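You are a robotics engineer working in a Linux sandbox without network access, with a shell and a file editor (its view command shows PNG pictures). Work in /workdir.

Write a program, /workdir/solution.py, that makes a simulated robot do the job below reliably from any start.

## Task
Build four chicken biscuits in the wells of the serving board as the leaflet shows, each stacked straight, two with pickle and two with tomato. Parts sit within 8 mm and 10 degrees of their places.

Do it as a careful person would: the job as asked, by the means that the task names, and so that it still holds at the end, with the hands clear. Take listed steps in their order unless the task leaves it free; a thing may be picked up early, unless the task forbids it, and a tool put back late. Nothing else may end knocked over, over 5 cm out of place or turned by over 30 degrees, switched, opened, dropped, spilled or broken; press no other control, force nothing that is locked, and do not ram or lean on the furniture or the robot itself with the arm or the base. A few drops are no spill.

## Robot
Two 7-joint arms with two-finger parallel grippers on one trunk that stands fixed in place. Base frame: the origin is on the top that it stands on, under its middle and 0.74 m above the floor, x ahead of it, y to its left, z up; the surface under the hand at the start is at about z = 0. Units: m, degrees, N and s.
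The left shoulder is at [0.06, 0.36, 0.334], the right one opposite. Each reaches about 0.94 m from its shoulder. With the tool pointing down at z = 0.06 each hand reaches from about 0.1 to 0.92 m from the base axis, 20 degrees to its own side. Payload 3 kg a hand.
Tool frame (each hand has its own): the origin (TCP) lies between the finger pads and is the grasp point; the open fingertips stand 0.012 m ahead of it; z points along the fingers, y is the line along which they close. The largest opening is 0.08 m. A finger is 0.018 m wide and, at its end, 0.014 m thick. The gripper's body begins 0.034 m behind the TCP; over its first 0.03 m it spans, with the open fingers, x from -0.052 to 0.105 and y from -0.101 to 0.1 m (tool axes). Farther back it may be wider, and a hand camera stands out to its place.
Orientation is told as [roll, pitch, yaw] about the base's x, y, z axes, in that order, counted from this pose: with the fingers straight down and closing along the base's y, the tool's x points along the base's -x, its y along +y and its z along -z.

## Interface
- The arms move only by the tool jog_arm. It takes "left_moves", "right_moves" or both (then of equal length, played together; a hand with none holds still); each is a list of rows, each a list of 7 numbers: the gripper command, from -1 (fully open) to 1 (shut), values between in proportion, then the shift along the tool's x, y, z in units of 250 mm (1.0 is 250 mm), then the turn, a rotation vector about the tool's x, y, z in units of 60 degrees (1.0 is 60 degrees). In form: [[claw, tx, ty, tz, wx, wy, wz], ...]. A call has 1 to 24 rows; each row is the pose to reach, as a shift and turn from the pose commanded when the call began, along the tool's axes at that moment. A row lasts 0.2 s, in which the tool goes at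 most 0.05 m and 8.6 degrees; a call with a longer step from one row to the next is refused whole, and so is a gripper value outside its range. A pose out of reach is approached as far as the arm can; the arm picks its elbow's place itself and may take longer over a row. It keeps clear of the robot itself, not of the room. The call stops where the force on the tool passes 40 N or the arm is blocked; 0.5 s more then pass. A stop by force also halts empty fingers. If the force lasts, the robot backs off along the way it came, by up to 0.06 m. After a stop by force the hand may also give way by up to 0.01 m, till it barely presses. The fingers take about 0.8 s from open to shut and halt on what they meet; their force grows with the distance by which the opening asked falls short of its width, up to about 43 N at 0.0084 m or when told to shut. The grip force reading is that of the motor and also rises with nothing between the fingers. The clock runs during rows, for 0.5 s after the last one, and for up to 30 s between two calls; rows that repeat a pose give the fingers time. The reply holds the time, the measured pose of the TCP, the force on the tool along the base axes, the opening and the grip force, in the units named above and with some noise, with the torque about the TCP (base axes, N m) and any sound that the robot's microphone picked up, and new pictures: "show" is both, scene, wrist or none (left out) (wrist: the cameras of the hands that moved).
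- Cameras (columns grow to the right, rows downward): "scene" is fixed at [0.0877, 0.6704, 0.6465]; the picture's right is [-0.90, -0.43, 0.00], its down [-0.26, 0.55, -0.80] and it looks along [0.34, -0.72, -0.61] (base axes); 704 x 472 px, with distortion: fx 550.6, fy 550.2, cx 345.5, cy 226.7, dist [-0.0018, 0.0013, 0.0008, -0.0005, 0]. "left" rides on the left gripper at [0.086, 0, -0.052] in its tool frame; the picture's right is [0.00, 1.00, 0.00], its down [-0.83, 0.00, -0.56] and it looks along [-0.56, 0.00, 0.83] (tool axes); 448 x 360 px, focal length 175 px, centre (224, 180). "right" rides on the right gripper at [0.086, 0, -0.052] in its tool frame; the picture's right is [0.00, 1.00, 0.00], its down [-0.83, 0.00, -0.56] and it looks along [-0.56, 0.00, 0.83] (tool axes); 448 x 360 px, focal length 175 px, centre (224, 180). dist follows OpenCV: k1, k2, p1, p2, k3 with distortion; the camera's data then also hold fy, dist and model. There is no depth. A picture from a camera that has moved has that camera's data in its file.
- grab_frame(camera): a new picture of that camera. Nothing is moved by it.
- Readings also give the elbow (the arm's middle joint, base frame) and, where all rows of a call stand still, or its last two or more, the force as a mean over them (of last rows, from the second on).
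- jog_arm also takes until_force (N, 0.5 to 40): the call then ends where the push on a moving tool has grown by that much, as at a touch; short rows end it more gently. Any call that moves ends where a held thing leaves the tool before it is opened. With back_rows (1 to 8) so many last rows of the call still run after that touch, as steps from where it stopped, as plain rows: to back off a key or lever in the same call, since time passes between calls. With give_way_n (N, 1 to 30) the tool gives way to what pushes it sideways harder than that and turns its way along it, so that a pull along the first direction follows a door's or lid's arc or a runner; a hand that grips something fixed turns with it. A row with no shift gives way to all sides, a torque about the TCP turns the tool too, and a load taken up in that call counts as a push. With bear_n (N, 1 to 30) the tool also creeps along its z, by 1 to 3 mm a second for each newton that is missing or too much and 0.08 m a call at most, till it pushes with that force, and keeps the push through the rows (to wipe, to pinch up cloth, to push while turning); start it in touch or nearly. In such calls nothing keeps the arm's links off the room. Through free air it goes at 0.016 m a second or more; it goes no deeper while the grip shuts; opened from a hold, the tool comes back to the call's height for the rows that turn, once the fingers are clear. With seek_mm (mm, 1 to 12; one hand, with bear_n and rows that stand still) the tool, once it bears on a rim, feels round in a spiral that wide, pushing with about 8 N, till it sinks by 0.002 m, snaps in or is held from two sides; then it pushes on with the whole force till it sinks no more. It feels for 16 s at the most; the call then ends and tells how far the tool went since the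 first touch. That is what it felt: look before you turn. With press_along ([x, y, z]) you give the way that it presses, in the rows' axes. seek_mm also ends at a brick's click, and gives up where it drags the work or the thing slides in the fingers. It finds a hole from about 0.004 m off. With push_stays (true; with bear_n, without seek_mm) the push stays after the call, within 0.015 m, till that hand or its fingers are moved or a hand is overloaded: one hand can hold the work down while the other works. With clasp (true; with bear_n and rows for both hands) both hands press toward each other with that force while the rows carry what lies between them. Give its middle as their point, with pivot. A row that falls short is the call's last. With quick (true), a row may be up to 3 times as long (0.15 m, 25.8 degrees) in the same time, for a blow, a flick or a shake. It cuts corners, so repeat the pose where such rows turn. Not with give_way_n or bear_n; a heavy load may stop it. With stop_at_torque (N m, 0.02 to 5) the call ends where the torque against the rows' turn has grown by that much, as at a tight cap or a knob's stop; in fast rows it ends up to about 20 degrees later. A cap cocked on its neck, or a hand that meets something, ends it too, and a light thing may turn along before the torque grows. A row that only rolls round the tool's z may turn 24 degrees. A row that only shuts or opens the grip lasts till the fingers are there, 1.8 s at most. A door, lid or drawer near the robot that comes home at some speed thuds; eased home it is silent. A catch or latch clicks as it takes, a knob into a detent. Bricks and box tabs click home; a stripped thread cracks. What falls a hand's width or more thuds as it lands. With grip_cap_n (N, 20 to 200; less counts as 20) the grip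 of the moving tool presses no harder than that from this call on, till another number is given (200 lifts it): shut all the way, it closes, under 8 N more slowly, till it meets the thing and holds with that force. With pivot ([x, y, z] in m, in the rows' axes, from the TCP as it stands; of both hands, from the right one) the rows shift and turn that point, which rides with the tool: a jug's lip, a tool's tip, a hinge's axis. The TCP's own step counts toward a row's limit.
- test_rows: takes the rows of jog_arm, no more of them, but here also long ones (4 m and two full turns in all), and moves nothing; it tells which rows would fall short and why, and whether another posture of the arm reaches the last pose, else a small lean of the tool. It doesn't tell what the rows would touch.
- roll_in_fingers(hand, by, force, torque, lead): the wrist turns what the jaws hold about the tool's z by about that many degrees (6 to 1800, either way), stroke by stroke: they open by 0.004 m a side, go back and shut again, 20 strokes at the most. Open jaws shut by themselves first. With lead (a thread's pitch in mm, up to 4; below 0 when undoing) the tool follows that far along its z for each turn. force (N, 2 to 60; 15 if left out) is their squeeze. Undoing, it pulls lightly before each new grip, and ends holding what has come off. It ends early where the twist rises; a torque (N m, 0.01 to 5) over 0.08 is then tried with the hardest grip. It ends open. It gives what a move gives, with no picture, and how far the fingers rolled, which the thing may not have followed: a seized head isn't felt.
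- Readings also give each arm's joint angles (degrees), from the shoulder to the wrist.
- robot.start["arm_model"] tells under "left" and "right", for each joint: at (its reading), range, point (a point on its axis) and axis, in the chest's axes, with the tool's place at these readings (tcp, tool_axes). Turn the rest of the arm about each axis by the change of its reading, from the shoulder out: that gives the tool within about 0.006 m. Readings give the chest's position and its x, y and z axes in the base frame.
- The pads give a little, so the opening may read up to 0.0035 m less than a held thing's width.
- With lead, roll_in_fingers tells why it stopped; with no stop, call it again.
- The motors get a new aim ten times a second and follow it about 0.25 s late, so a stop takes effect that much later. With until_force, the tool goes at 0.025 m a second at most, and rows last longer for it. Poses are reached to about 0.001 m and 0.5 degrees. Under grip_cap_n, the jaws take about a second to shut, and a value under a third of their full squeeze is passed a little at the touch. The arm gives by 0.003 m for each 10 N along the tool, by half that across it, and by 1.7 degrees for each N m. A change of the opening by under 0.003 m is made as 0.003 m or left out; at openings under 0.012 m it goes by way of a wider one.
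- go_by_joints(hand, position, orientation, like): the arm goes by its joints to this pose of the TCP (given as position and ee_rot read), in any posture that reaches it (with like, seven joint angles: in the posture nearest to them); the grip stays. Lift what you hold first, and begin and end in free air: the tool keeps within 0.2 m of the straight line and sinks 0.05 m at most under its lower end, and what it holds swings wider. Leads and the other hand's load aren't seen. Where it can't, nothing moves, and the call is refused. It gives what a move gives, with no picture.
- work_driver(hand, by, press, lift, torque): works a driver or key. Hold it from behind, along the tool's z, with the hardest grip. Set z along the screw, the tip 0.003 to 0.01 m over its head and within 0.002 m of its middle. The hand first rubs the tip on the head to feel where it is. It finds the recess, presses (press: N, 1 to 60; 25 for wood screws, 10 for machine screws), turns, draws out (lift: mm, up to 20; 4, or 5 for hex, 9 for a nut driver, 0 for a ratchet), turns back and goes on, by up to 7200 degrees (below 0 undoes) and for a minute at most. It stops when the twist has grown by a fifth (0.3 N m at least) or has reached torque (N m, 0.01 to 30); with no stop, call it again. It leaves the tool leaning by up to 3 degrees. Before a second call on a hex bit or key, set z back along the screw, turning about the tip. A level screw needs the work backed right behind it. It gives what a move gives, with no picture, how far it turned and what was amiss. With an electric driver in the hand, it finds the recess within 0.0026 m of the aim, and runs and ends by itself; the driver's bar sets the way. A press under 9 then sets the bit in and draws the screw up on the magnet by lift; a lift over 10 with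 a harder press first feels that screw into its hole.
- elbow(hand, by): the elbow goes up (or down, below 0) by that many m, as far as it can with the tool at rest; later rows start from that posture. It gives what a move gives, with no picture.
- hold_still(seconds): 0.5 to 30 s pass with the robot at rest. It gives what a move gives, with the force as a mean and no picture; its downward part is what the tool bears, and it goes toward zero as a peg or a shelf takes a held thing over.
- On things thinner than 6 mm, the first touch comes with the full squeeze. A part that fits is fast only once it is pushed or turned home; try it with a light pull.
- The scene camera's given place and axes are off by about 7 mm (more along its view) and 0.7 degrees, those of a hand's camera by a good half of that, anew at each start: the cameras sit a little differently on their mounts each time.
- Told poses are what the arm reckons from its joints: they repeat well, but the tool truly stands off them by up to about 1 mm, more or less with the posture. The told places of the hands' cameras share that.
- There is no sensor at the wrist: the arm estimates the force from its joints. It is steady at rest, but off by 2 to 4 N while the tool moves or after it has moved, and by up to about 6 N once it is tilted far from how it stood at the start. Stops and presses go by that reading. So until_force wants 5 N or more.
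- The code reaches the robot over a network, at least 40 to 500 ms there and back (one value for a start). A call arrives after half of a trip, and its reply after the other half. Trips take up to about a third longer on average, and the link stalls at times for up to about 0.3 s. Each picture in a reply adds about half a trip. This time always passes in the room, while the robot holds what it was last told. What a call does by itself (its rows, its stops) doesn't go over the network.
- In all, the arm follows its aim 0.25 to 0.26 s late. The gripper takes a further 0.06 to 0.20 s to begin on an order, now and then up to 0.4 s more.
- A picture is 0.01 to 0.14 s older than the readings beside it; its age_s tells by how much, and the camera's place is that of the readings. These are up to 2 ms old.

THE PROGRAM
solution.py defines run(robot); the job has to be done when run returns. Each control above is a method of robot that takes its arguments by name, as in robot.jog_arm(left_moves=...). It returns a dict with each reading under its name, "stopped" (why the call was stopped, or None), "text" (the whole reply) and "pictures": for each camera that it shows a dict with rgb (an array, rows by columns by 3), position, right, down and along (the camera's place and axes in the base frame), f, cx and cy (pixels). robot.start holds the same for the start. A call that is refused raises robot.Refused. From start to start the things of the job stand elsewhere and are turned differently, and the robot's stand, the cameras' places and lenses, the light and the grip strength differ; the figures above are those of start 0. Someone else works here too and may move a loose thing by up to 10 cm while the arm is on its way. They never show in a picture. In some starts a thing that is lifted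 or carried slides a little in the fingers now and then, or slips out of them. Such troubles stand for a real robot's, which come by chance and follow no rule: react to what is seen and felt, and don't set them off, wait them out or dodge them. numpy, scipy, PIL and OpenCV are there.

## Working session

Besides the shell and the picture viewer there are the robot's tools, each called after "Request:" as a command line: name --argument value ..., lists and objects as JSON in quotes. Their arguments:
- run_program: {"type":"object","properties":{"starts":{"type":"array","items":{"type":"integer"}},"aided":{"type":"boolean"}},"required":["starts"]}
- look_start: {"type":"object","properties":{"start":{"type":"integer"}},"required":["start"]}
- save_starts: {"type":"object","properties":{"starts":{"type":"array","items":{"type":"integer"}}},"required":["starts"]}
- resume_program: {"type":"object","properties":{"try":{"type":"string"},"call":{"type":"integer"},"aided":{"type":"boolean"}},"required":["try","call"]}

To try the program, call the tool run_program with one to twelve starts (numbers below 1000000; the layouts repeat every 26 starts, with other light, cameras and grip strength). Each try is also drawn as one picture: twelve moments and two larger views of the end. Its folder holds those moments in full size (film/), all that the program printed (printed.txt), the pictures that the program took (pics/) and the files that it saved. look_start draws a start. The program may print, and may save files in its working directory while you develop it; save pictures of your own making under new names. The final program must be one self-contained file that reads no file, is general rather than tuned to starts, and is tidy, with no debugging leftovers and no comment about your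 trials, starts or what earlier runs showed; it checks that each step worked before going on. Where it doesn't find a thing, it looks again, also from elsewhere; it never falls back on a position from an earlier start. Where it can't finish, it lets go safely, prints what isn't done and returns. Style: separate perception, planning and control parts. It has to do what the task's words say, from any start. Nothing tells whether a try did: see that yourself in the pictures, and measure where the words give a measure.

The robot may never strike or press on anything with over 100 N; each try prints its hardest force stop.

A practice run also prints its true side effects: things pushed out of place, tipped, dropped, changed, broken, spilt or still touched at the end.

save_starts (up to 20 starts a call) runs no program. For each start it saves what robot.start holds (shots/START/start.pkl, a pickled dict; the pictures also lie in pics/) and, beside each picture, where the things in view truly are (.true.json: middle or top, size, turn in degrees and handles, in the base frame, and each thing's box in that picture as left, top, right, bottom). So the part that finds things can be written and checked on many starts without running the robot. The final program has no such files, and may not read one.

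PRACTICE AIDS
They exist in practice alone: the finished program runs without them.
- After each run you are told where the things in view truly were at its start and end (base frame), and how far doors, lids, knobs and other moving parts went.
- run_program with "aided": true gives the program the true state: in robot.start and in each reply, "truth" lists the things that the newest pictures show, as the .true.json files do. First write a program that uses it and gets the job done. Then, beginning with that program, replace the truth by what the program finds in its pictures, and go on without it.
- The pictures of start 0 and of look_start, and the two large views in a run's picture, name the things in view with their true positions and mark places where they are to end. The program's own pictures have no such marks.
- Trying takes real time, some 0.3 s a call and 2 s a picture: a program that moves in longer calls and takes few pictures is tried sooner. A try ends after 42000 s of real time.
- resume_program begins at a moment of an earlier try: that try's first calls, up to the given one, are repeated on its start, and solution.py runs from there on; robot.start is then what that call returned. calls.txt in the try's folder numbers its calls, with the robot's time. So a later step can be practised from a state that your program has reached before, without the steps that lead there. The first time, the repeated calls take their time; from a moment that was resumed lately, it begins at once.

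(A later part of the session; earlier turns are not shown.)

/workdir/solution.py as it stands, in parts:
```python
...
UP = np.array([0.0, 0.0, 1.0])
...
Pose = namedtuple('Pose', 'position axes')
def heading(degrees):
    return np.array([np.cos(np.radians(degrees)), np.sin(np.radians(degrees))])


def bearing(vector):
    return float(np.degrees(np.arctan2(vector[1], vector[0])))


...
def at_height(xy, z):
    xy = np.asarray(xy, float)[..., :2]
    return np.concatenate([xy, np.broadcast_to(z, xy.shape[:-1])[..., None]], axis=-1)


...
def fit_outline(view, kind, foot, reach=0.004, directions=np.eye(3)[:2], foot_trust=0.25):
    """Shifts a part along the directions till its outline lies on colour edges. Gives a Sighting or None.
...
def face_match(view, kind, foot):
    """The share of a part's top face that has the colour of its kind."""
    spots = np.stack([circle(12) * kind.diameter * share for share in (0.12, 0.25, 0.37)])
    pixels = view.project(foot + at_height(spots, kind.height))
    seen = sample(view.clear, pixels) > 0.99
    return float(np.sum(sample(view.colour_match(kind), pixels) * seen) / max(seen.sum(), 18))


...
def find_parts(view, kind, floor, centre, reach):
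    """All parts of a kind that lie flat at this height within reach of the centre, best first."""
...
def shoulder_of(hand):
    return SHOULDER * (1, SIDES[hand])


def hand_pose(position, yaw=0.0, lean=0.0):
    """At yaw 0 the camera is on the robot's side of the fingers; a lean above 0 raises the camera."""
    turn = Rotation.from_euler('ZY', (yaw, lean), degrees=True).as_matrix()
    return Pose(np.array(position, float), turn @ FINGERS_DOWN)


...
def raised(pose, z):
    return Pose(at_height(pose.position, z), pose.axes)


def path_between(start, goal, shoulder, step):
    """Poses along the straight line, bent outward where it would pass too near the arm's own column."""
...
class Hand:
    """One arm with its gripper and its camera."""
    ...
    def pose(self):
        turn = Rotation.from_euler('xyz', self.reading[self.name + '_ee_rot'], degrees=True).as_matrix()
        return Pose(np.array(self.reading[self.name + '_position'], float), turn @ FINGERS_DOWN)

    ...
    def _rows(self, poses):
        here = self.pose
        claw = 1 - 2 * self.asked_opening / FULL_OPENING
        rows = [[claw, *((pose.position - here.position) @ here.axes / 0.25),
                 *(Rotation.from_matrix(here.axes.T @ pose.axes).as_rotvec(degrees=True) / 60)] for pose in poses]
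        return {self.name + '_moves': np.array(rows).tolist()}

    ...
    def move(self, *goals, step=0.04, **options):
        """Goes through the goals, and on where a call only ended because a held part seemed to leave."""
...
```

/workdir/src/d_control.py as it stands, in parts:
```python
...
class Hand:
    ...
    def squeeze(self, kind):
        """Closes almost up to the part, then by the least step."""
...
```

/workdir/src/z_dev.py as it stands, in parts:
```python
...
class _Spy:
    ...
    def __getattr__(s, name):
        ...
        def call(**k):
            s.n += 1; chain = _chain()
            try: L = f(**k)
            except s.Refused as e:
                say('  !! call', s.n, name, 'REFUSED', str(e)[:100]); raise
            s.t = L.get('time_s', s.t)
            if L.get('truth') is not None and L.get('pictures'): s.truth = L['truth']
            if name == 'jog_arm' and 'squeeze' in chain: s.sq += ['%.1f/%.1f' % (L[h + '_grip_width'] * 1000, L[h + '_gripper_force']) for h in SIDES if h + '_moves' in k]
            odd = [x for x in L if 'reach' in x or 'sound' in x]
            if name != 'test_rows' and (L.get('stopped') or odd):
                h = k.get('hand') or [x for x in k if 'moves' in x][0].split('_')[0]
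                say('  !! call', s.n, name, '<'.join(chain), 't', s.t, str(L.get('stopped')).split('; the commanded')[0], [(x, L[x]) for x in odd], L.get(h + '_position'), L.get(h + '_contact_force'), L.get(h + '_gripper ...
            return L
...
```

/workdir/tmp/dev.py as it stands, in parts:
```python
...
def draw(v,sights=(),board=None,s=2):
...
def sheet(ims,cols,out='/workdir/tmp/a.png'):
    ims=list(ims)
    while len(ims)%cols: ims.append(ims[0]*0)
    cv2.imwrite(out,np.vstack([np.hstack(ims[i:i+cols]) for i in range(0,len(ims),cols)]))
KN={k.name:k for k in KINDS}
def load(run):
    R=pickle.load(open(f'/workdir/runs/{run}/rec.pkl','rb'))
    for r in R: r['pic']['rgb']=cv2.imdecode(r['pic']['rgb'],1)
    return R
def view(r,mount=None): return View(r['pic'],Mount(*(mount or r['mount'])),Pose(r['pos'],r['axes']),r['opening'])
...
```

Request:
run_program --starts '[0,6,12]' --aided true

```text
start 0: the program ran to its end; ended at 453 s after 303 calls; force stops 0; side effects: slider pickle0 is still touched; picture: runs/025_start0/film.png
truly, at the start (base frame, m): serving board middle [0.322, -0.05, 0.009], turned -82.0 degrees; biscuit base middle [0.202, 0.161, 0.012], turned -95.0 degrees; fried chicken round middle [0.232, -0.25, 0.013], turned -58.0 degrees; pickle slice middle [0.234, -0.35, 0.008], turned -27.0 degrees; biscuit crown middle [0.211, 0.261, 0.015], turned -2.0 degrees; biscuit base middle [0.272, 0.155, 0.012], turned -28.0 degrees; fried chicken round middle [0.302, -0.248, 0.013], turned 9.0 degrees; tomato slice middle [0.304, -0.348, 0.008], turned 40.0 degrees; biscuit crown middle [0.281, 0.254, 0.015], turned 65.0 degrees; biscuit base middle [0.341, 0.148, 0.012], turned 39.0 degrees; fried chicken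 round middle [0.372, -0.246, 0.013], turned 76.0 degrees; tomato slice middle [0.374, -0.346, 0.008], turned 107.0 degrees; biscuit crown middle [0.35, 0.248, 0.015], turned 132.0 degrees; biscuit base middle [0.411, 0.142, 0.012], turned 106.0 degrees; fried chicken round middle [0.442, -0.245, 0.013], turned 143.0 degrees; pickle slice middle [0.444, -0.345, 0.008], turned 174.0 degrees
truly, at the end (base frame, m): serving board middle [0.322, -0.05, 0.009], turned -82.0 degrees; biscuit base middle [0.23, -0.013, 0.022], turned 120.0 degrees; fried chicken round middle [0.243, -0.112, 0.039], turned 89.0 degrees; pickle slice middle [0.335, -0.02, 0.182], turned -179.0 degrees; biscuit crown middle [0.211, 0.261, 0.015], turned -2.0 degrees; biscuit base middle [0.328, 0.001, 0.022], turned -164.0 degrees; fried chicken round middle [0.342, -0.097, 0.039], turned 145.0 degrees; tomato slice middle [0.242, -0.112, 0.051], turned 158.0 degrees; biscuit crown middle [0.281, 0.254, 0.015], turned 65.0 degrees; biscuit base middle [0.243, -0.112, 0.022], turned 9.0 degrees; fried chicken round middle [0.229, -0.012, 0.039], turned 116.0 degrees; tomato slice middle [0.329, 0.002, 0.051], turned 168.0 degrees; biscuit crown middle [0.35, 0.248, 0.015], turned 132.0 degrees; biscuit base middle [0.344, -0.098, 0.022], turned 105.0 degrees; fried chicken round middle [0.327, 0.001, 0.039], turned 144.0 degrees; pickle slice middle [0.229, -0.013, 0.051], turned 165.0 degrees

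start 6: the program ran to its end; ended at 450 s after 350 calls; force stops 0; side effects: none; picture: runs/025_start6/film.png
truly, at the start (base frame, m): serving board middle [0.359, 0.001, 0.009], turned -88.0 degrees; biscuit base middle [0.2, 0.24, 0.012], turned -91.0 degrees; biscuit crown middle [0.202, 0.34, 0.015], turned 2.0 degrees; biscuit base middle [0.27, 0.239, 0.012], turned -24.0 degrees; fried chicken round middle [0.3, -0.185, 0.013], turned 10.0 degrees; tomato slice middle [0.304, -0.285, 0.008], turned 41.0 degrees; biscuit crown middle [0.272, 0.339, 0.015], turned 69.0 degrees; biscuit base middle [0.34, 0.237, 0.012], turned 43.0 degrees; fried chicken round middle [0.37, -0.183, 0.013], turned 77.0 degrees; tomato slice middle [0.374, -0.283, 0.008], turned 108.0 degrees; biscuit crown middle [0.342, 0.337, 0.015], turned 136.0 degrees; biscuit base middle [0.41, 0.236, 0.012], turned 110.0 degrees; fried chicken round middle [0.44, -0.181, 0.013], turned 144.0 degrees; pickle slice middle [0.444, -0.281, 0.008], turned 175.0 degrees; biscuit crown middle [0.411, 0.336, 0.015], turned -157.0 degrees; corn cob middle [0.417, -0.414, 0.038], turned 110.0 degrees
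truly, at the end (base frame, m): serving board middle [0.359, 0.001, 0.009], turned -88.0 degrees; biscuit base middle [0.271, 0.047, 0.022], turned 120.0 degrees; fried chicken round middle [0.274, -0.051, 0.039], turned 87.0 degrees; pickle slice middle [0.375, -0.049, 0.051], turned -179.0 degrees; biscuit crown middle [0.202, 0.34, 0.015], turned 2.0 degrees; biscuit base middle [0.372, 0.051, 0.022], turned -164.0 degrees; fried chicken round middle [0.374, -0.048, 0.039], turned 144.0 degrees; tomato slice middle [0.275, -0.051, 0.051], turned 164.0 degrees; biscuit crown middle [0.272, 0.339, 0.015], turned 69.0 degrees; biscuit base middle [0.274, -0.053, 0.022], turned 83.0 degrees; fried chicken round middle [0.27, 0.048, 0.039], turned 117.0 degrees; tomato slice middle [0.373, 0.051, 0.051], turned 78.0 degrees; biscuit crown middle [0.342, 0.337, 0.015], turned 136.0 degrees; biscuit base middle [0.375, -0.049, 0.022], turned 80.0 degrees; fried chicken round middle [0.371, 0.052, 0.039], turned 144.0 degrees; pickle slice middle [0.274, 0.048, 0.051], turned 175.0 degrees

start 12: the program ran to its end; ended at 140 s after 102 calls; force stops 0; side effects: slider bottom0 is still touched; picture: runs/025_start12/film.png
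truly, at the start (base frame, m): serving board middle [0.33, 0.057, 0.009], turned -85.0 degrees; biscuit base middle [0.174, 0.295, 0.012], turned -97.0 degrees; fried chicken round middle [0.157, -0.132, 0.013], turned -59.0 degrees; pickle slice middle [0.158, -0.232, 0.008], turned -28.0 degrees; biscuit crown middle [0.186, 0.394, 0.015], turned -4.0 degrees; biscuit base middle [0.244, 0.286, 0.012], turned -30.0 degrees; fried chicken round middle [0.227, -0.131, 0.013], turned 8.0 degrees; tomato slice middle [0.228, -0.231, 0.008], turned 39.0 degrees; biscuit crown middle [0.256, 0.385, 0.015], turned 63.0 degrees; biscuit base middle [0.313, 0.278, 0.012], turned 37.0 degrees; fried chicken round middle [0.297, -0.131, 0.013], turned 75.0 degrees; tomato slice middle [0.298, -0.231, 0.008], turned 106.0 degrees; biscuit crown middle [0.325, 0.377, 0.015], turned 130.0 degrees; biscuit base middle [0.383, 0.269, 0.012], turned 104.0 degrees; fried chicken round middle [0.367, -0.13, 0.013], turned 142.0 degrees; pickle slice middle [0.368, -0.23, 0.008], turned 173.0 degrees
truly, at the end (base frame, m): serving board middle [0.33, 0.057, 0.009], turned -85.0 degrees; biscuit base middle [0.174, 0.295, 0.017], turned -97.0 degrees; fried chicken round middle [0.157, -0.132, 0.013], turned -59.0 degrees; pickle slice middle [0.158, -0.232, 0.008], turned -28.0 degrees; biscuit crown middle [0.186, 0.394, 0.015], turned -4.0 degrees; biscuit base middle [0.341, 0.108, 0.022], turned -169.0 degrees; fried chicken round middle [0.227, -0.131, 0.013], turned 8.0 degrees; tomato slice middle [0.228, -0.231, 0.008], turned 39.0 degrees; biscuit crown middle [0.256, 0.385, 0.015], turned 63.0 degrees; biscuit base middle [0.25, 0.0, 0.022], turned -95.0 degrees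; fried chicken round middle [0.297, -0.131, 0.013], turned 75.0 degrees; tomato slice middle [0.298, -0.231, 0.008], turned 106.0 degrees; biscuit base middle [0.35, 0.008, 0.022], turned 84.0 degrees; fried chicken round middle [0.367, -0.13, 0.013], turned 142.0 degrees; pickle slice middle [0.368, -0.23, 0.008], turned 173.0 degrees; small sheet pan middle [0.285, 0.331, 0.006], turned -97.0 degrees
```

```bash
cd /workdir; cat > tmp/ev.sh <<'EOF'
# events of runs: sh tmp/ev.sh 025
for d in /workdir/runs/$1*; do echo "== $(basename $d)"; grep -E "TROUBLE|UNCONF|!!|^[A-Za-z]*(Error|Exit|Refused|Trouble)" $d/out.txt | grep -v "grip<squeeze.*left the tool" | cut -c1-${2:-200} | head -${3:-14}; done
EOF
sh tmp/ev.sh 025; tail -32 runs/025_start0/out.txt | head -22 | cut -c1-200;  tail -32 runs/025_start12/out.txt | head -22| cut -c1-200
```

```text
== 025_start0
  !! call 260 jog_arm move<travel<aim_at<pick<bring t 386.4 stopped in row 11 (right hand): the arm was blocked (arm near the robot's body) [] [0.2427, -0.3421, 0.0604] [-1.1, 0.1, 0.4] 0.0
TROUBLE 260 the right hand was stopped: stopped in row 11 (right hand): the arm was blocked (arm near the robot's body); the commanded pose is now the measured one
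  UNCONFIRMED 2
  UNCONFIRMED 2
  UNCONFIRMED 2
TROUBLE 303 a well is not as expected
SystemExit: held
== 025_start12
  !! call 51 go_by_joints REFUSED it found no way there; nothing moved
  !! call 52 go_by_joints REFUSED it found no way there; nothing moved
  !! call 102 jog_arm move<pick<bring<build<do t 140.2 None [('left hand out of reach, approached as far as the arm can', "row 1 (row 1: the arm would meet the robot's body; short by 0.003 m and 0.0 d
TROUBLE 102 the left hand did not reach its goal
SystemExit: held
== 025_start6
  !! call 73 go_by_joints REFUSED it found no way there; nothing moved
  !! call 74 go_by_joints REFUSED it found no way there; nothing moved
  !! call 173 go_by_joints REFUSED it found no way there; nothing moved
  !! call 174 go_by_joints REFUSED it found no way there; nothing moved
  !! call 203 go_by_joints REFUSED it found no way there; nothing moved
  !! call 204 go_by_joints REFUSED it found no way there; nothing moved
SystemExit: missing
Traceback (most recent call last):
  File "solution.py", line 1132, in do
    self.build()
    ~~~~~~~~~~^^
  File "solution.py", line 1120, in build
    self.bring(self.use(move[0].kind.hand), *move)
    ~~~~~~~~~~^^^^^^^^^^^^^^^^^^^^^^^^^^^^^^^^^^^^
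  File "solution.py", line 1088, in bring
    self.place(hand, well)
    ~~~~~~~~~~^^^^^^^^^^^^
  File "solution.py", line 1196, in ~place
    r = f(self, *a, **k); after(self, r, *a, **k); return r
  File "solution.py", line 1063, in place
    raise Trouble('a well is not as expected')
<run_path>.Trouble: a well is not as expected

During handling of the above exception, another exception occurred:

Traceback (most recent call last):
  File "solution.py", line 1208, in run
    try: _run(_Spy(robot))
         ~~~~^^^^^^^^^^^^^
  File "solution.py", line 1132, in do
    self.build()
    ~~~~~~~~~~^^
  File "solution.py", line 1120, in build
    self.bring(self.use(move[0].kind.hand), *move)
    ~~~~~~~~~~^^^^^^^^^^^^^^^^^^^^^^^^^^^^^^^^^^^^
  File "solution.py", line 1084, in bring
    if self.pick(hand, part).lean:
       ~~~~~~~~~^^^^^^^^^^^^
  File "solution.py", line 1001, in pick
    hand.move(raised(pose, pose.position[2] + HOVER), step=0.012)
    ~~~~~~~~~^^^^^^^^^^^^^^^^^^^^^^^^^^^^^^^^^^^^^^^^^^^^^^^^^^^^
  File "solution.py", line 795, in move
    raise Trouble(f'the {self.name} hand did not reach its goal')
<run_path>.Trouble: the left hand did not reach its goal

During handling of the above exception, another exception occurred:

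Traceback (most recent call last):
  File "solution.py", line 1208, in run
    try: _run(_Spy(robot))
         ~~~~^^^^^^^^^^^^^
```

```bash
cd /workdir && grep -B12 -A28 "call 260" runs/025_start0/out.txt | cut -c1-220; echo; grep -B8 "call 102" runs/025_start12/out.txt | cut -c1-700; grep -E "loose|stacks" runs/025_start6/out.txt | cut -c1-330
```

```text
      held [0.5, 0.0, 14.6]
    233 place<~place t 339 r [0.3526, 0.0006, 0.1061] w 0.0564 F 0.2 to slice [0.329, 0.002, 0.051] rel [23.4, 1.6, 59.2] tilt 0 
      placed 0 [0.3289, 0.0012, 0.047] off 0.8
  grasp tomato slice [0.3033, -0.348, 0.004] r 0.244 off 0 yaw 243 lean 0 fold 1 cost 0.67
    238 aim_at<pick t 350 r [0.3032, -0.3474, 0.0544] w 0.0564 F 0.2 to slice [0.304, -0.348, 0.008] rel [-0.4, 0.9, 50.4] tilt 0 
    244 check_hold<~check_hold t 357 r [0.3037, -0.3488, 0.0552] w 0.0465 F 0.6 to slice [0.304, -0.348, 0.045] rel [0.8, -0.0, 14.2] tilt 1 49.3/0.0 46.5/1.4
      held [-1.4, -0.0, 14.6]
    249 check_hold<~check_hold t 367 r [0.2679, -0.1121, 0.1065] w 0.0465 F 0.6 to slice [0.268, -0.112, 0.097] rel [-0.1, 0.2, 13.5] tilt 1 
      held [-1.1, -0.0, 14.6]
    256 place<~place t 375 r [0.2676, -0.1125, 0.1067] w 0.0555 F 0.1 to slice [0.242, -0.112, 0.051] rel [25.6, 0.7, 59.7] tilt 0 
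      placed 3 [0.2426, -0.1128, 0.047] off 1.2
  grasp pickle slice [0.2344, -0.3493, 0.004] r 0.175 off 0 yaw 144 lean 0 fold 1 cost 0.92
  !! call 260 jog_arm move<travel<aim_at<pick<bring t 386.4 stopped in row 11 (right hand): the arm was blocked (arm near the robot's body) [] [0.2427, -0.3421, 0.0604] [-1.1, 0.1, 0.4] 0.0
TROUBLE 260 the right hand was stopped: stopped in row 11 (right hand): the arm was blocked (arm near the robot's body); the commanded pose is now the measured one
    267 look_from<survey t 400 r [0.3395, -0.2604, 0.1906] w 0.0794 F 0.0  
    269 look_from<survey t 402 r [0.3807, -0.1599, 0.1893] w 0.0794 F 0.1  
    271 look_from<survey t 404 r [0.3402, -0.0197, 0.1909] w 0.0794 F 0.1  
    273 look_from<survey t 406 r [0.3799, 0.0694, 0.1899] w 0.0794 F 0.1  
  board 0.2861 -0.0554 8.4
  loose [('le slice', [0.233, -0.351, 0.004])]
  stacks [(3, 0.8), (2, 2.5), (3, 1.7), (3, 2.4)]
    275 look_from<find_board t 411 r [0.3403, -0.0198, 0.191] w 0.0794 F 0.0  
  board 0.2859 -0.0554 8.4
  stacks [(3, 0.6), (2, 2.4), (2, 0.7), (3, 2.3)]
  grasp pickle slice [0.2329, -0.3515, 0.004] r 0.173 off 0 yaw 153 lean 0 fold 1 cost 1.17
    280 aim_at<pick t 422 r [0.2329, -0.3512, 0.0545] w 0.0496 F 0.1 le slice [0.234, -0.35, 0.008] rel [0.1, -1.4, 50.5] tilt 0 
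    286 check_hold<~check_hold t 430 r [0.2329, -0.3496, 0.0555] w 0.0397 F 0.7 le slice [0.234, -0.35, 0.045] rel [1.1, -0.2, 14.5] tilt 0 42.5/0.0 39.7/1.0
      held [-1.2, -0.0, 14.6]
    291 check_hold<~check_hold t 441 r [0.2529, -0.0133, 0.1064] w 0.0397 F 0.3 le slice [0.253, -0.013, 0.097] rel [-0.1, 0.3, 13.4] tilt 0 
      held [-2.0, -0.0, 14.6]
  UNCONFIRMED 2
    293 look_from<find_board t 443 r [0.34, -0.0199, 0.1906] w 0.0397 F 0.3  
  board 0.2857 -0.0556 98.3
    296 check_hold<~check_hold t 446 r [0.2661, -0.1111, 0.1071] w 0.0397 F 0.3 le slice [0.266, -0.111, 0.097] rel [0.1, 0.0, 14.1] tilt 1 
      held [-1.6, -0.0, 14.6]
  UNCONFIRMED 2
    298 look_from<find_board t 448 r [0.3403, -0.0201, 0.1894] w 0.0397 F 0.1  
  board 0.2858 -0.0555 98.4
    301 check_hold<~check_hold t 451 r [0.267, -0.1117, 0.106] w 0.0397 F 1.2 le slice [0.267, -0.111, 0.096] rel [0.0, 0.7, 14.0] tilt 0 
      held [-2.2, -0.0, 14.6]
  UNCONFIRMED 2

    76 check_hold<~check_hold t 109 l [0.2446, 0.2854, 0.0564] w 0.0524 F 1.0 uit base [0.244, 0.286, 0.047] rel [-0.8, -0.1, 17.4] tilt 0 55.2/0.0 52.4/1.8
      held [-0.2, -0.0, 17.0]
    81 check_hold<~check_hold t 118 l [0.3646, 0.1081, 0.0753] w 0.0524 F 1.1 uit base [0.365, 0.108, 0.066] rel [-0.4, -0.0, 17.3] tilt 0 
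      held [0.2, -0.0, 17.0]
    88 place<~place t 125 l [0.365, 0.1081, 0.0761] w 0.0616 F 0.1 uit base [0.341, 0.108, 0.022] rel [24.1, -0.4, 62.1] tilt 0 
      placed 0 [0.3404, 0.1083, 0.014] off 0.2
  grasp biscuit base [0.1741, 0.2948, 0.004] r 0.131 off 8 yaw 150 lean -19 fold 1 cost 6.45
    97 aim_at<pick t 134 l [0.181, 0.2909, 0.0604] w 0.0616 F 0.1 uit base [0.174, 0.295, 0.012] rel [11.0, -0.0, 55.9] tilt 0 
  !! call 102 jog_arm move<pick<bring<build<do t 140.2 None [('left hand out of reach, approached as far as the arm can', "row 1 (row 1: the arm would meet the robot's body; short by 0.003 m and 0.0 degrees)")] [0.1805, 0.2909, 0.029] [0.9, 1.9, 1.6] 2.7
  loose [('en round', [0.439, -0.181, 0.004]), ('le slice', [0.233, -0.288, 0.004]), ('to slice', [0.303, -0.286, 0.004]), ('en round', [0.299, -0.185, 0.004]), ('en round', [0.369, -0.183, 0.004]), ('to slice', [0.373, -0.283, 0.004]), ('le slice', [0.442, -0.281, 0.004]), ('en round', [0.231, -0.187, 0.004])]
  loose [('it crown', [0.202, 0.34, 0.004]), ('it crown', [0.411, 0.336, 0.004]), ('it crown', [0.272, 0.338, 0.004]), ('uit base', [0.27, 0.239, 0.004]), ('it crown', [0.341, 0.336, 0.004]), ('uit base', [0.2, 0.24, 0.004]), ('uit base', [0.41, 0.235, 0.004]), ('uit base', [0.34, 0.237, 0.004])]
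  stacks [(1, 0.7), (1, 1.2), (1, 1.3), (1, 1.5)]
  stacks [(2, 1.4), (2, 1.9), (2, 2.1), (2, 2.5)]
  stacks [(2, 1.4), (3, 1.8), (3, 1.6), (3, 1.4)]
  stacks [(1, 0.7), (3, 2.2), (3, 1.8), (3, 2.0)]
  stacks [(0, []), (3, 2.1), (3, 1.8), (3, 1.9)]
  stacks [(0, []), (3, 2.3), (3, 1.8), (3, 1.9)]
  loose [('it crown', [0.202, 0.34, 0.004]), ('it crown', [0.412, 0.336, 0.004]), ('it crown', [0.342, 0.337, 0.004]), ('it crown', [0.272, 0.338, 0.004])]
  stacks [(0, []), (3, 0.3), (3, 2.4), (3, 1.3)]
  loose [('it crown', [0.202, 0.34, 0.004]), ('it crown', [0.272, 0.338, 0.004]), ('it crown', [0.411, 0.335, 0.004]), ('it crown', [0.342, 0.337, 0.004])]
  stacks [(0, []), (3, 0.6), (3, 2.3), (3, 1.3)]
```

```bash
cd /workdir && sed -n 97,103p runs/025_start12/calls.txt; cat > tmp/probe.py <<'EOF'

def run(robot):
    h=Hand(robot,'left'); h.asked_opening=h.opening-0.0003
    def q(): print('  q',h.joints,h.pose.position,h.reading['left_ee_rot'],h.reading['time_s'],h.opening,h.grip_force,h.reading['left_elbow'])
    q()
    P=h.pose; out=at_height(heading(bearing(P.position[:2]-shoulder_of('left'))),0.0)
    for name,path in (('up',[(0,9),(0,18),(0,27),(0,36)]),('up1',[(0,36)]),('out3',[(3,9),(6,18),(9,27),(12,36)]),('out6',[(6,6),(8,18),(12,36)])):
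        poses=[Pose(P.position+out*a/1000+UP*b/1000,P.axes) for a,b in path]
        print(name,robot.test_rows(**h._rows(poses))['text'][:300].split('truth')[0])
    poses=[Pose(P.position+out*a/1000+UP*b/1000,P.axes) for a,b in [(3,9),(6,18),(9,27),(12,36),(12,36)]]
    h.reading=robot.jog_arm(**h._rows(poses)); q(); print([(k,v) for k,v in h.reading.items() if 'reach' in k],h.reading['stopped'])
EOF
cat src/[a-d]_*.py tmp/probe.py > solution.py
cat > tmp/t12.py <<'EOF'
exec(open('/workdir/tmp/dev.py').read())
ims=[]
for run,ns in (('025_start0',(275,293)),('025_start6',None)):
    R=load(run)
    if ns is None: ns=[r['n'] for r in R if r['tag']=='look_from<find_board'][2:3]
    for r in R:
        if r['n'] in ns:
            v=view(r); S=[]
            for s in r['stacks']:
                k=KN[s[-1][0]]; f=s[-1][1]; x=fit_outline(v,k,f); S.append(x)
                print(run,r['n'],k.name,len(find_parts(v,k,f[2],f,0.02)),'q %.2f face %.2f'%(x.quality,face_match(v,k,x.foot)),((x.foot-f)*1000).round(1))
            ims.append(draw(v,S,None,2)[100:660,150:750])
sheet(ims,3)
EOF
python tmp/t12.py
```

```text
97 137.1 s jog_arm
98 138.1 s jog_arm
99 139.4 s jog_arm
100 140.2 s jog_arm
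025_start0 275 tomato slice 1 q 0.97 face 0.96 [ 0.2 -0.5  0. ]
025_start0 275 chicken round 1 q 0.78 face 1.00 [0.1 0.3 0. ]
025_start0 275 pickle slice 0 q 0.97 face 0.40 [ 0.2 -0.4  0. ]
025_start0 275 tomato slice 1 q 0.93 face 1.00 [ 0.1 -0.6  0. ]
025_start0 293 tomato slice 1 q 0.97 face 0.96 [-0.2 -0.1  0. ]
025_start0 293 chicken round 1 q 0.80 face 1.00 [-0.1 -0.5  0. ]
025_start0 293 chicken round 0 q 0.81 face 0.10 [ 1.1 -0.5  0. ]
025_start0 293 tomato slice 1 q 0.94 face 0.99 [-0.  -0.1  0. ]Traceback (most recent call last):
  File "/workdir/tmp/t12.py", line 11, in <module>
    print(run,r['n'],k.name,len(find_parts(v,k,f[2],f,0.02)),'q %.2f face %.2f'%(x.quality,face_match(v,k,x.foot)),((x.foot-f)*1000).round(1))
                                                                                 ^^^^^^^^^
AttributeError: 'NoneType' object has no attribute 'quality'
```

Request:
resume_program --try "025_start12" --call 101 --aided true

```text
refused: call: 1 to 100 in that try
```

View /workdir/tmp/a.png

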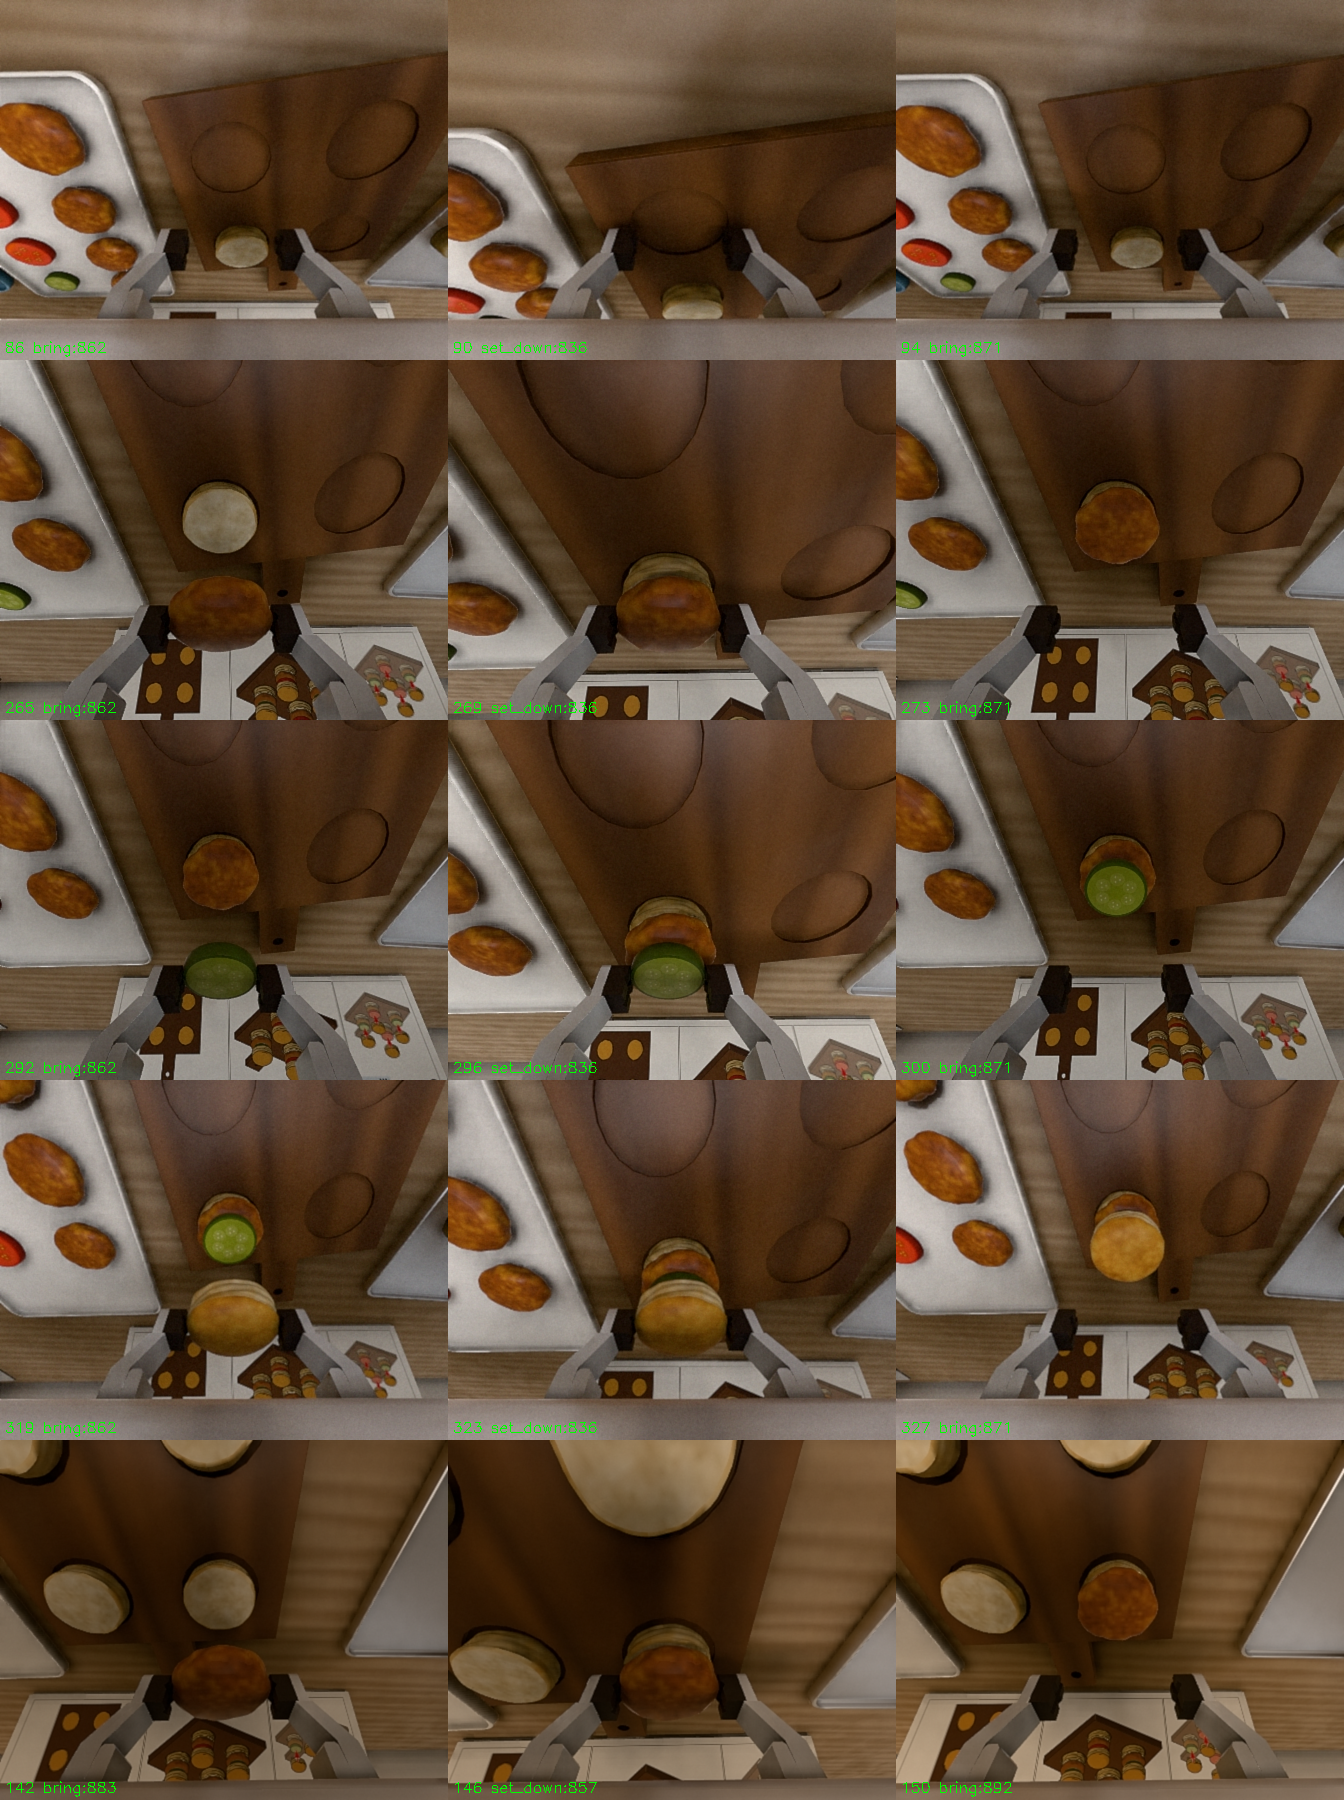

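```bash
cd /workdir && sed -i "s/say('  !! call', s.n, name, 'REFUSED', str(e)\[:100\]); raise/s.n -= 1; say('  !! call', s.n, name, 'REFUSED', str(e)[:100]); raise/" src/z_dev.py && sed -i 's/x=fit_outline(v,k,f); S.append(x)/x=fit_outline(v,k,f) or Sighting(k,f,0,v); S.append(x)/' tmp/t12.py && rm tmp/a.png && python tmp/t12.py | tail -4
```

```text
025_start6 305 tomato slice 0 q 0.00 face 0.73 [0. 0. 0.]
025_start6 305 pickle slice 1 q 0.75 face 1.00 [-0.1  0.3  0. ]
025_start6 305 pickle slice 1 q 0.85 face 1.00 [ 0.4 -0.4  0. ]
025_start6 305 tomato slice 1 q 0.96 face 0.97 [-0.1 -0.4  0. ]
```

Request:
resume_program --try "025_start12" --call 99 --aided true

```text
start 12: the program ran to its end; ended at 141 s after 5 calls; force stops 0; side effects: slider bottom0 is still touched; picture: runs/026_start12/film.png
truly, at the start (base frame, m): serving board middle [0.33, 0.057, 0.009], turned -85.0 degrees; biscuit base middle [0.174, 0.295, 0.012], turned -97.0 degrees; fried chicken round middle [0.157, -0.132, 0.013], turned -59.0 degrees; pickle slice middle [0.158, -0.232, 0.008], turned -28.0 degrees; biscuit crown middle [0.186, 0.394, 0.015], turned -4.0 degrees; biscuit base middle [0.244, 0.286, 0.012], turned -30.0 degrees; fried chicken round middle [0.227, -0.131, 0.013], turned 8.0 degrees; tomato slice middle [0.228, -0.231, 0.008], turned 39.0 degrees; biscuit crown middle [0.256, 0.385, 0.015], turned 63.0 degrees; biscuit base middle [0.313, 0.278, 0.012], turned 37.0 degrees; fried chicken round middle [0.297, -0.131, 0.013], turned 75.0 degrees; tomato slice middle [0.298, -0.231, 0.008], turned 106.0 degrees; biscuit crown middle [0.325, 0.377, 0.015], turned 130.0 degrees; biscuit base middle [0.383, 0.269, 0.012], turned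 104.0 degrees; fried chicken round middle [0.367, -0.13, 0.013], turned 142.0 degrees; pickle slice middle [0.368, -0.23, 0.008], turned 173.0 degrees
truly, at the end (base frame, m): serving board middle [0.33, 0.057, 0.009], turned -85.0 degrees; biscuit base middle [0.184, 0.289, 0.048], turned -97.0 degrees; fried chicken round middle [0.157, -0.132, 0.013], turned -59.0 degrees; pickle slice middle [0.158, -0.232, 0.008], turned -28.0 degrees; biscuit crown middle [0.186, 0.394, 0.015], turned -4.0 degrees; biscuit base middle [0.341, 0.108, 0.022], turned -168.0 degrees; fried chicken round middle [0.227, -0.131, 0.013], turned 8.0 degrees; tomato slice middle [0.228, -0.231, 0.008], turned 39.0 degrees; biscuit base middle [0.25, 0.0, 0.022], turned -95.0 degrees; fried chicken round middle [0.297, -0.131, 0.013], turned 75.0 degrees; tomato slice middle [0.298, -0.231, 0.008], turned 106.0 degrees; biscuit base middle [0.35, 0.008, 0.022], turned 84.0 degrees; fried chicken round middle [0.367, -0.13, 0.013], turned 142.0 degrees; pickle slice middle [0.368, -0.23, 0.008], turned 173.0 degrees; biscuit crown middle [0.395, 0.368, 0.015], turned -163.0 degrees; small sheet pan middle [0.285, 0.331, 0.006], turned -97.0 degrees
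  q [  48.6   28.6  -27.6  157.5 -146.3  -18.7  -42.3] [0.1805 0.291  0.023 ] [0.1, -18.8, 149.8] 139.1 0.0532 3.0 [0.2311, 0.2241, 0.5762]
up every row is in reach
up1 every row is in reach
out3 every row is in reach
out6 every row is in reach
  q [  59.3   23.1  -36.6  157.1 -153.1  -25.6  -33.9] [0.1906 0.2853 0.0595] [0.1, -18.8, 149.8] 141.0 0.0532 3.2 [0.1969, 0.2262, 0.599]
[] None
```

View /workdir/tmp/a.png

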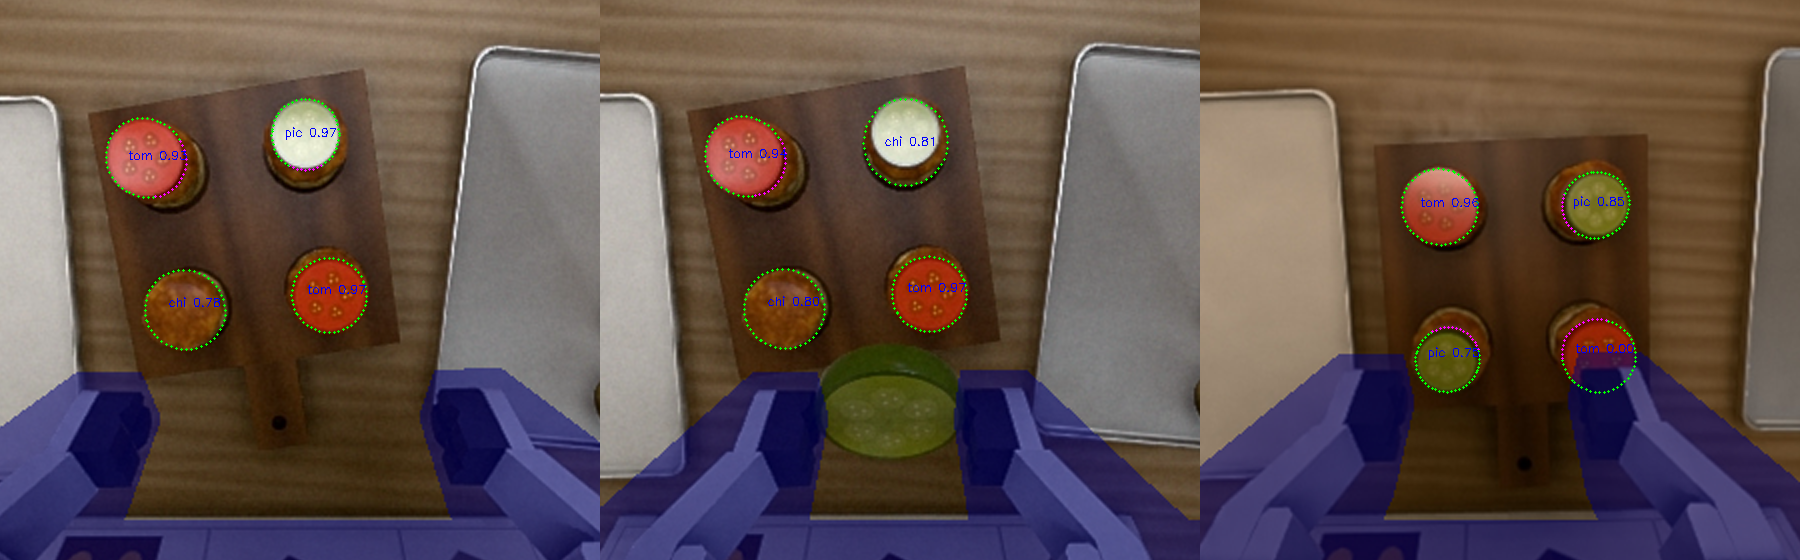

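```bash
cd /workdir && sed -n 255,262p runs/025_start0/calls.txt; cat > tmp/probe.py <<'EOF'

def run(robot):
    h=Hand(robot,'right'); h.asked_opening=0.05
    def q(): print('  q',h.joints,h.pose.position,h.reading['right_ee_rot'],h.reading['time_s'],h.reading['right_elbow'],[(k,v) for k,v in h.reading.items() if 'reach' in k],h.reading.get('stopped'))
    q()
    goal=hand_pose((0.2344,-0.3493,0.06),144)
    h.move(raised(h.pose,0.06)); q()
    path=path_between(h.pose,goal,shoulder_of('right'),0.04)
    for p in path:
        h.reading=robot.jog_arm(**h._rows([p,p])); q()
    p=raised(goal,0.035); h.reading=robot.jog_arm(**h._rows([p,p])); q()
EOF
cat src/[a-d]_*.py tmp/probe.py > solution.py
```

```text
255 375.4 s jog_arm
256 375.6 s grab_frame
257 378.3 s jog_arm
258 383.0 s go_by_joints
259 383.2 s test_rows
260 386.4 s jog_arm
261 387.5 s jog_arm
262 388.7 s jog_arm
```

Request:
resume_program --try "025_start0" --call 259 --aided true

```text
start 0: the program ran to its end; ended at 396 s after 10 calls; force stops 0; side effects: none; picture: runs/027_start0/film.png
truly, at the start (base frame, m): serving board middle [0.322, -0.05, 0.009], turned -82.0 degrees; biscuit base middle [0.202, 0.161, 0.012], turned -95.0 degrees; fried chicken round middle [0.232, -0.25, 0.013], turned -58.0 degrees; pickle slice middle [0.234, -0.35, 0.008], turned -27.0 degrees; biscuit crown middle [0.211, 0.261, 0.015], turned -2.0 degrees; biscuit base middle [0.272, 0.155, 0.012], turned -28.0 degrees; fried chicken round middle [0.302, -0.248, 0.013], turned 9.0 degrees; tomato slice middle [0.304, -0.348, 0.008], turned 40.0 degrees; biscuit crown middle [0.281, 0.254, 0.015], turned 65.0 degrees; biscuit base middle [0.341, 0.148, 0.012], turned 39.0 degrees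; fried chicken round middle [0.372, -0.246, 0.013], turned 76.0 degrees; tomato slice middle [0.374, -0.346, 0.008], turned 107.0 degrees; biscuit crown middle [0.35, 0.248, 0.015], turned 132.0 degrees; biscuit base middle [0.411, 0.142, 0.012], turned 106.0 degrees; fried chicken round middle [0.442, -0.245, 0.013], turned 143.0 degrees; pickle slice middle [0.444, -0.345, 0.008], turned 174.0 degrees
truly, at the end (base frame, m): serving board middle [0.322, -0.05, 0.009], turned -82.0 degrees; biscuit base middle [0.23, -0.013, 0.022], turned 120.0 degrees; fried chicken round middle [0.243, -0.112, 0.039], turned 89.0 degrees; pickle slice middle [0.234, -0.35, 0.008], turned -27.0 degrees; biscuit crown middle [0.211, 0.261, 0.015], turned -2.0 degrees; biscuit base middle [0.328, 0.001, 0.022], turned -164.0 degrees; fried chicken round middle [0.342, -0.097, 0.039], turned 145.0 degrees; tomato slice middle [0.242, -0.112, 0.051], turned 158.0 degrees; biscuit crown middle [0.281, 0.254, 0.015], turned 65.0 degrees; biscuit base middle [0.243, -0.112, 0.022], turned 9.0 degrees; fried chicken round middle [0.229, -0.012, 0.039], turned 116.0 degrees; tomato slice middle [0.329, 0.002, 0.051], turned 168.0 degrees; biscuit crown middle [0.35, 0.248, 0.015], turned 132.0 degrees; biscuit base middle [0.344, -0.098, 0.022], turned 105.0 degrees; fried chicken round middle [0.327, 0.001, 0.039], turned 144.0 degrees; pickle slice middle [0.229, -0.013, 0.051], turned 165.0 degrees
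  q [  56.9   13.1  -44.   146.8 -157.1  -25.2  -27. ] [ 0.3271 -0.2641  0.107 ] [-0.5, 0.3, -160.2] 383.2 [0.1791, -0.2828, 0.628] [('every row is in reach', '')] None
  q [  42.7   19.5  -32.4  147.6 -144.5  -18.8  -42. ] [ 0.3272 -0.2647  0.0601] [-0.5, 0.3, -160.2] 384.5 [0.2159, -0.2769, 0.6088] [] None
  q [  42.2   18.   -33.9  150.6 -142.7  -17.4  -39.4] [ 0.3156 -0.2746  0.0601] [-0.5, 0.3, -167.0] 385.7 [0.2112, -0.2848, 0.613] [] None
  q [  42.3   16.4  -36.3  153.8 -141.3  -15.8  -36.1] [ 0.3037 -0.2861  0.0598] [-0.1, 0.4, -174.3] 386.8 [0.2061, -0.293, 0.6179] [] None
  q [  40.5   14.9  -37.4  156.5 -139.5  -14.8  -34.5] [ 0.2925 -0.2962  0.0606] [-0.6, 0.2, 179.0] 388.0 [0.202, -0.304, 0.623] [] None
  q [  40.5   13.8  -39.9  159.1 -138.2  -13.5  -31.2] [ 0.281  -0.3068  0.0596] [-0.1, 0.0, 171.6] 389.1 [0.1993, -0.3111, 0.6262] [] None
  q [  39.7   12.2  -42.2  161.9 -137.3  -12.2  -28.9] [ 0.269  -0.317   0.0605] [-0.1, 0.0, 165.1] 390.3 [0.1932, -0.322, 0.63] [] None
  q [  35.7   10.1  -42.8  165.1 -135.4  -10.1  -28.9] [ 0.2571 -0.3287  0.06  ] [-0.3, 0.2, 158.1] 391.4 [0.1861, -0.3381, 0.6351] [] None
  q [  35.7    9.4  -46.2  167.  -134.8   -9.3  -25.6] [ 0.2466 -0.3386  0.0597] [0.2, -0.1, 150.6] 392.6 [0.1821, -0.3449, 0.637] [] None
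  q [  35.7    9.4  -46.2  167.  -134.6   -9.3  -25.8] [ 0.2466 -0.3386  0.0595] [0.2, -0.1, 150.7] 393.8 [0.1821, -0.3452, 0.6361] [] stopped in row 2 (right hand): the arm was blocked (arm near the robot's body); the commanded pose is now the measured one
  q [-1.690e+01  1.190e+01 -2.000e-01  1.682e+02 -1.356e+02 -1.000e-01
 -2.570e+01] [ 0.2352 -0.3494  0.0353] [0.0, -0.1, 144.3] 395.5 [0.1999, -0.4031, 0.626] [] None
```

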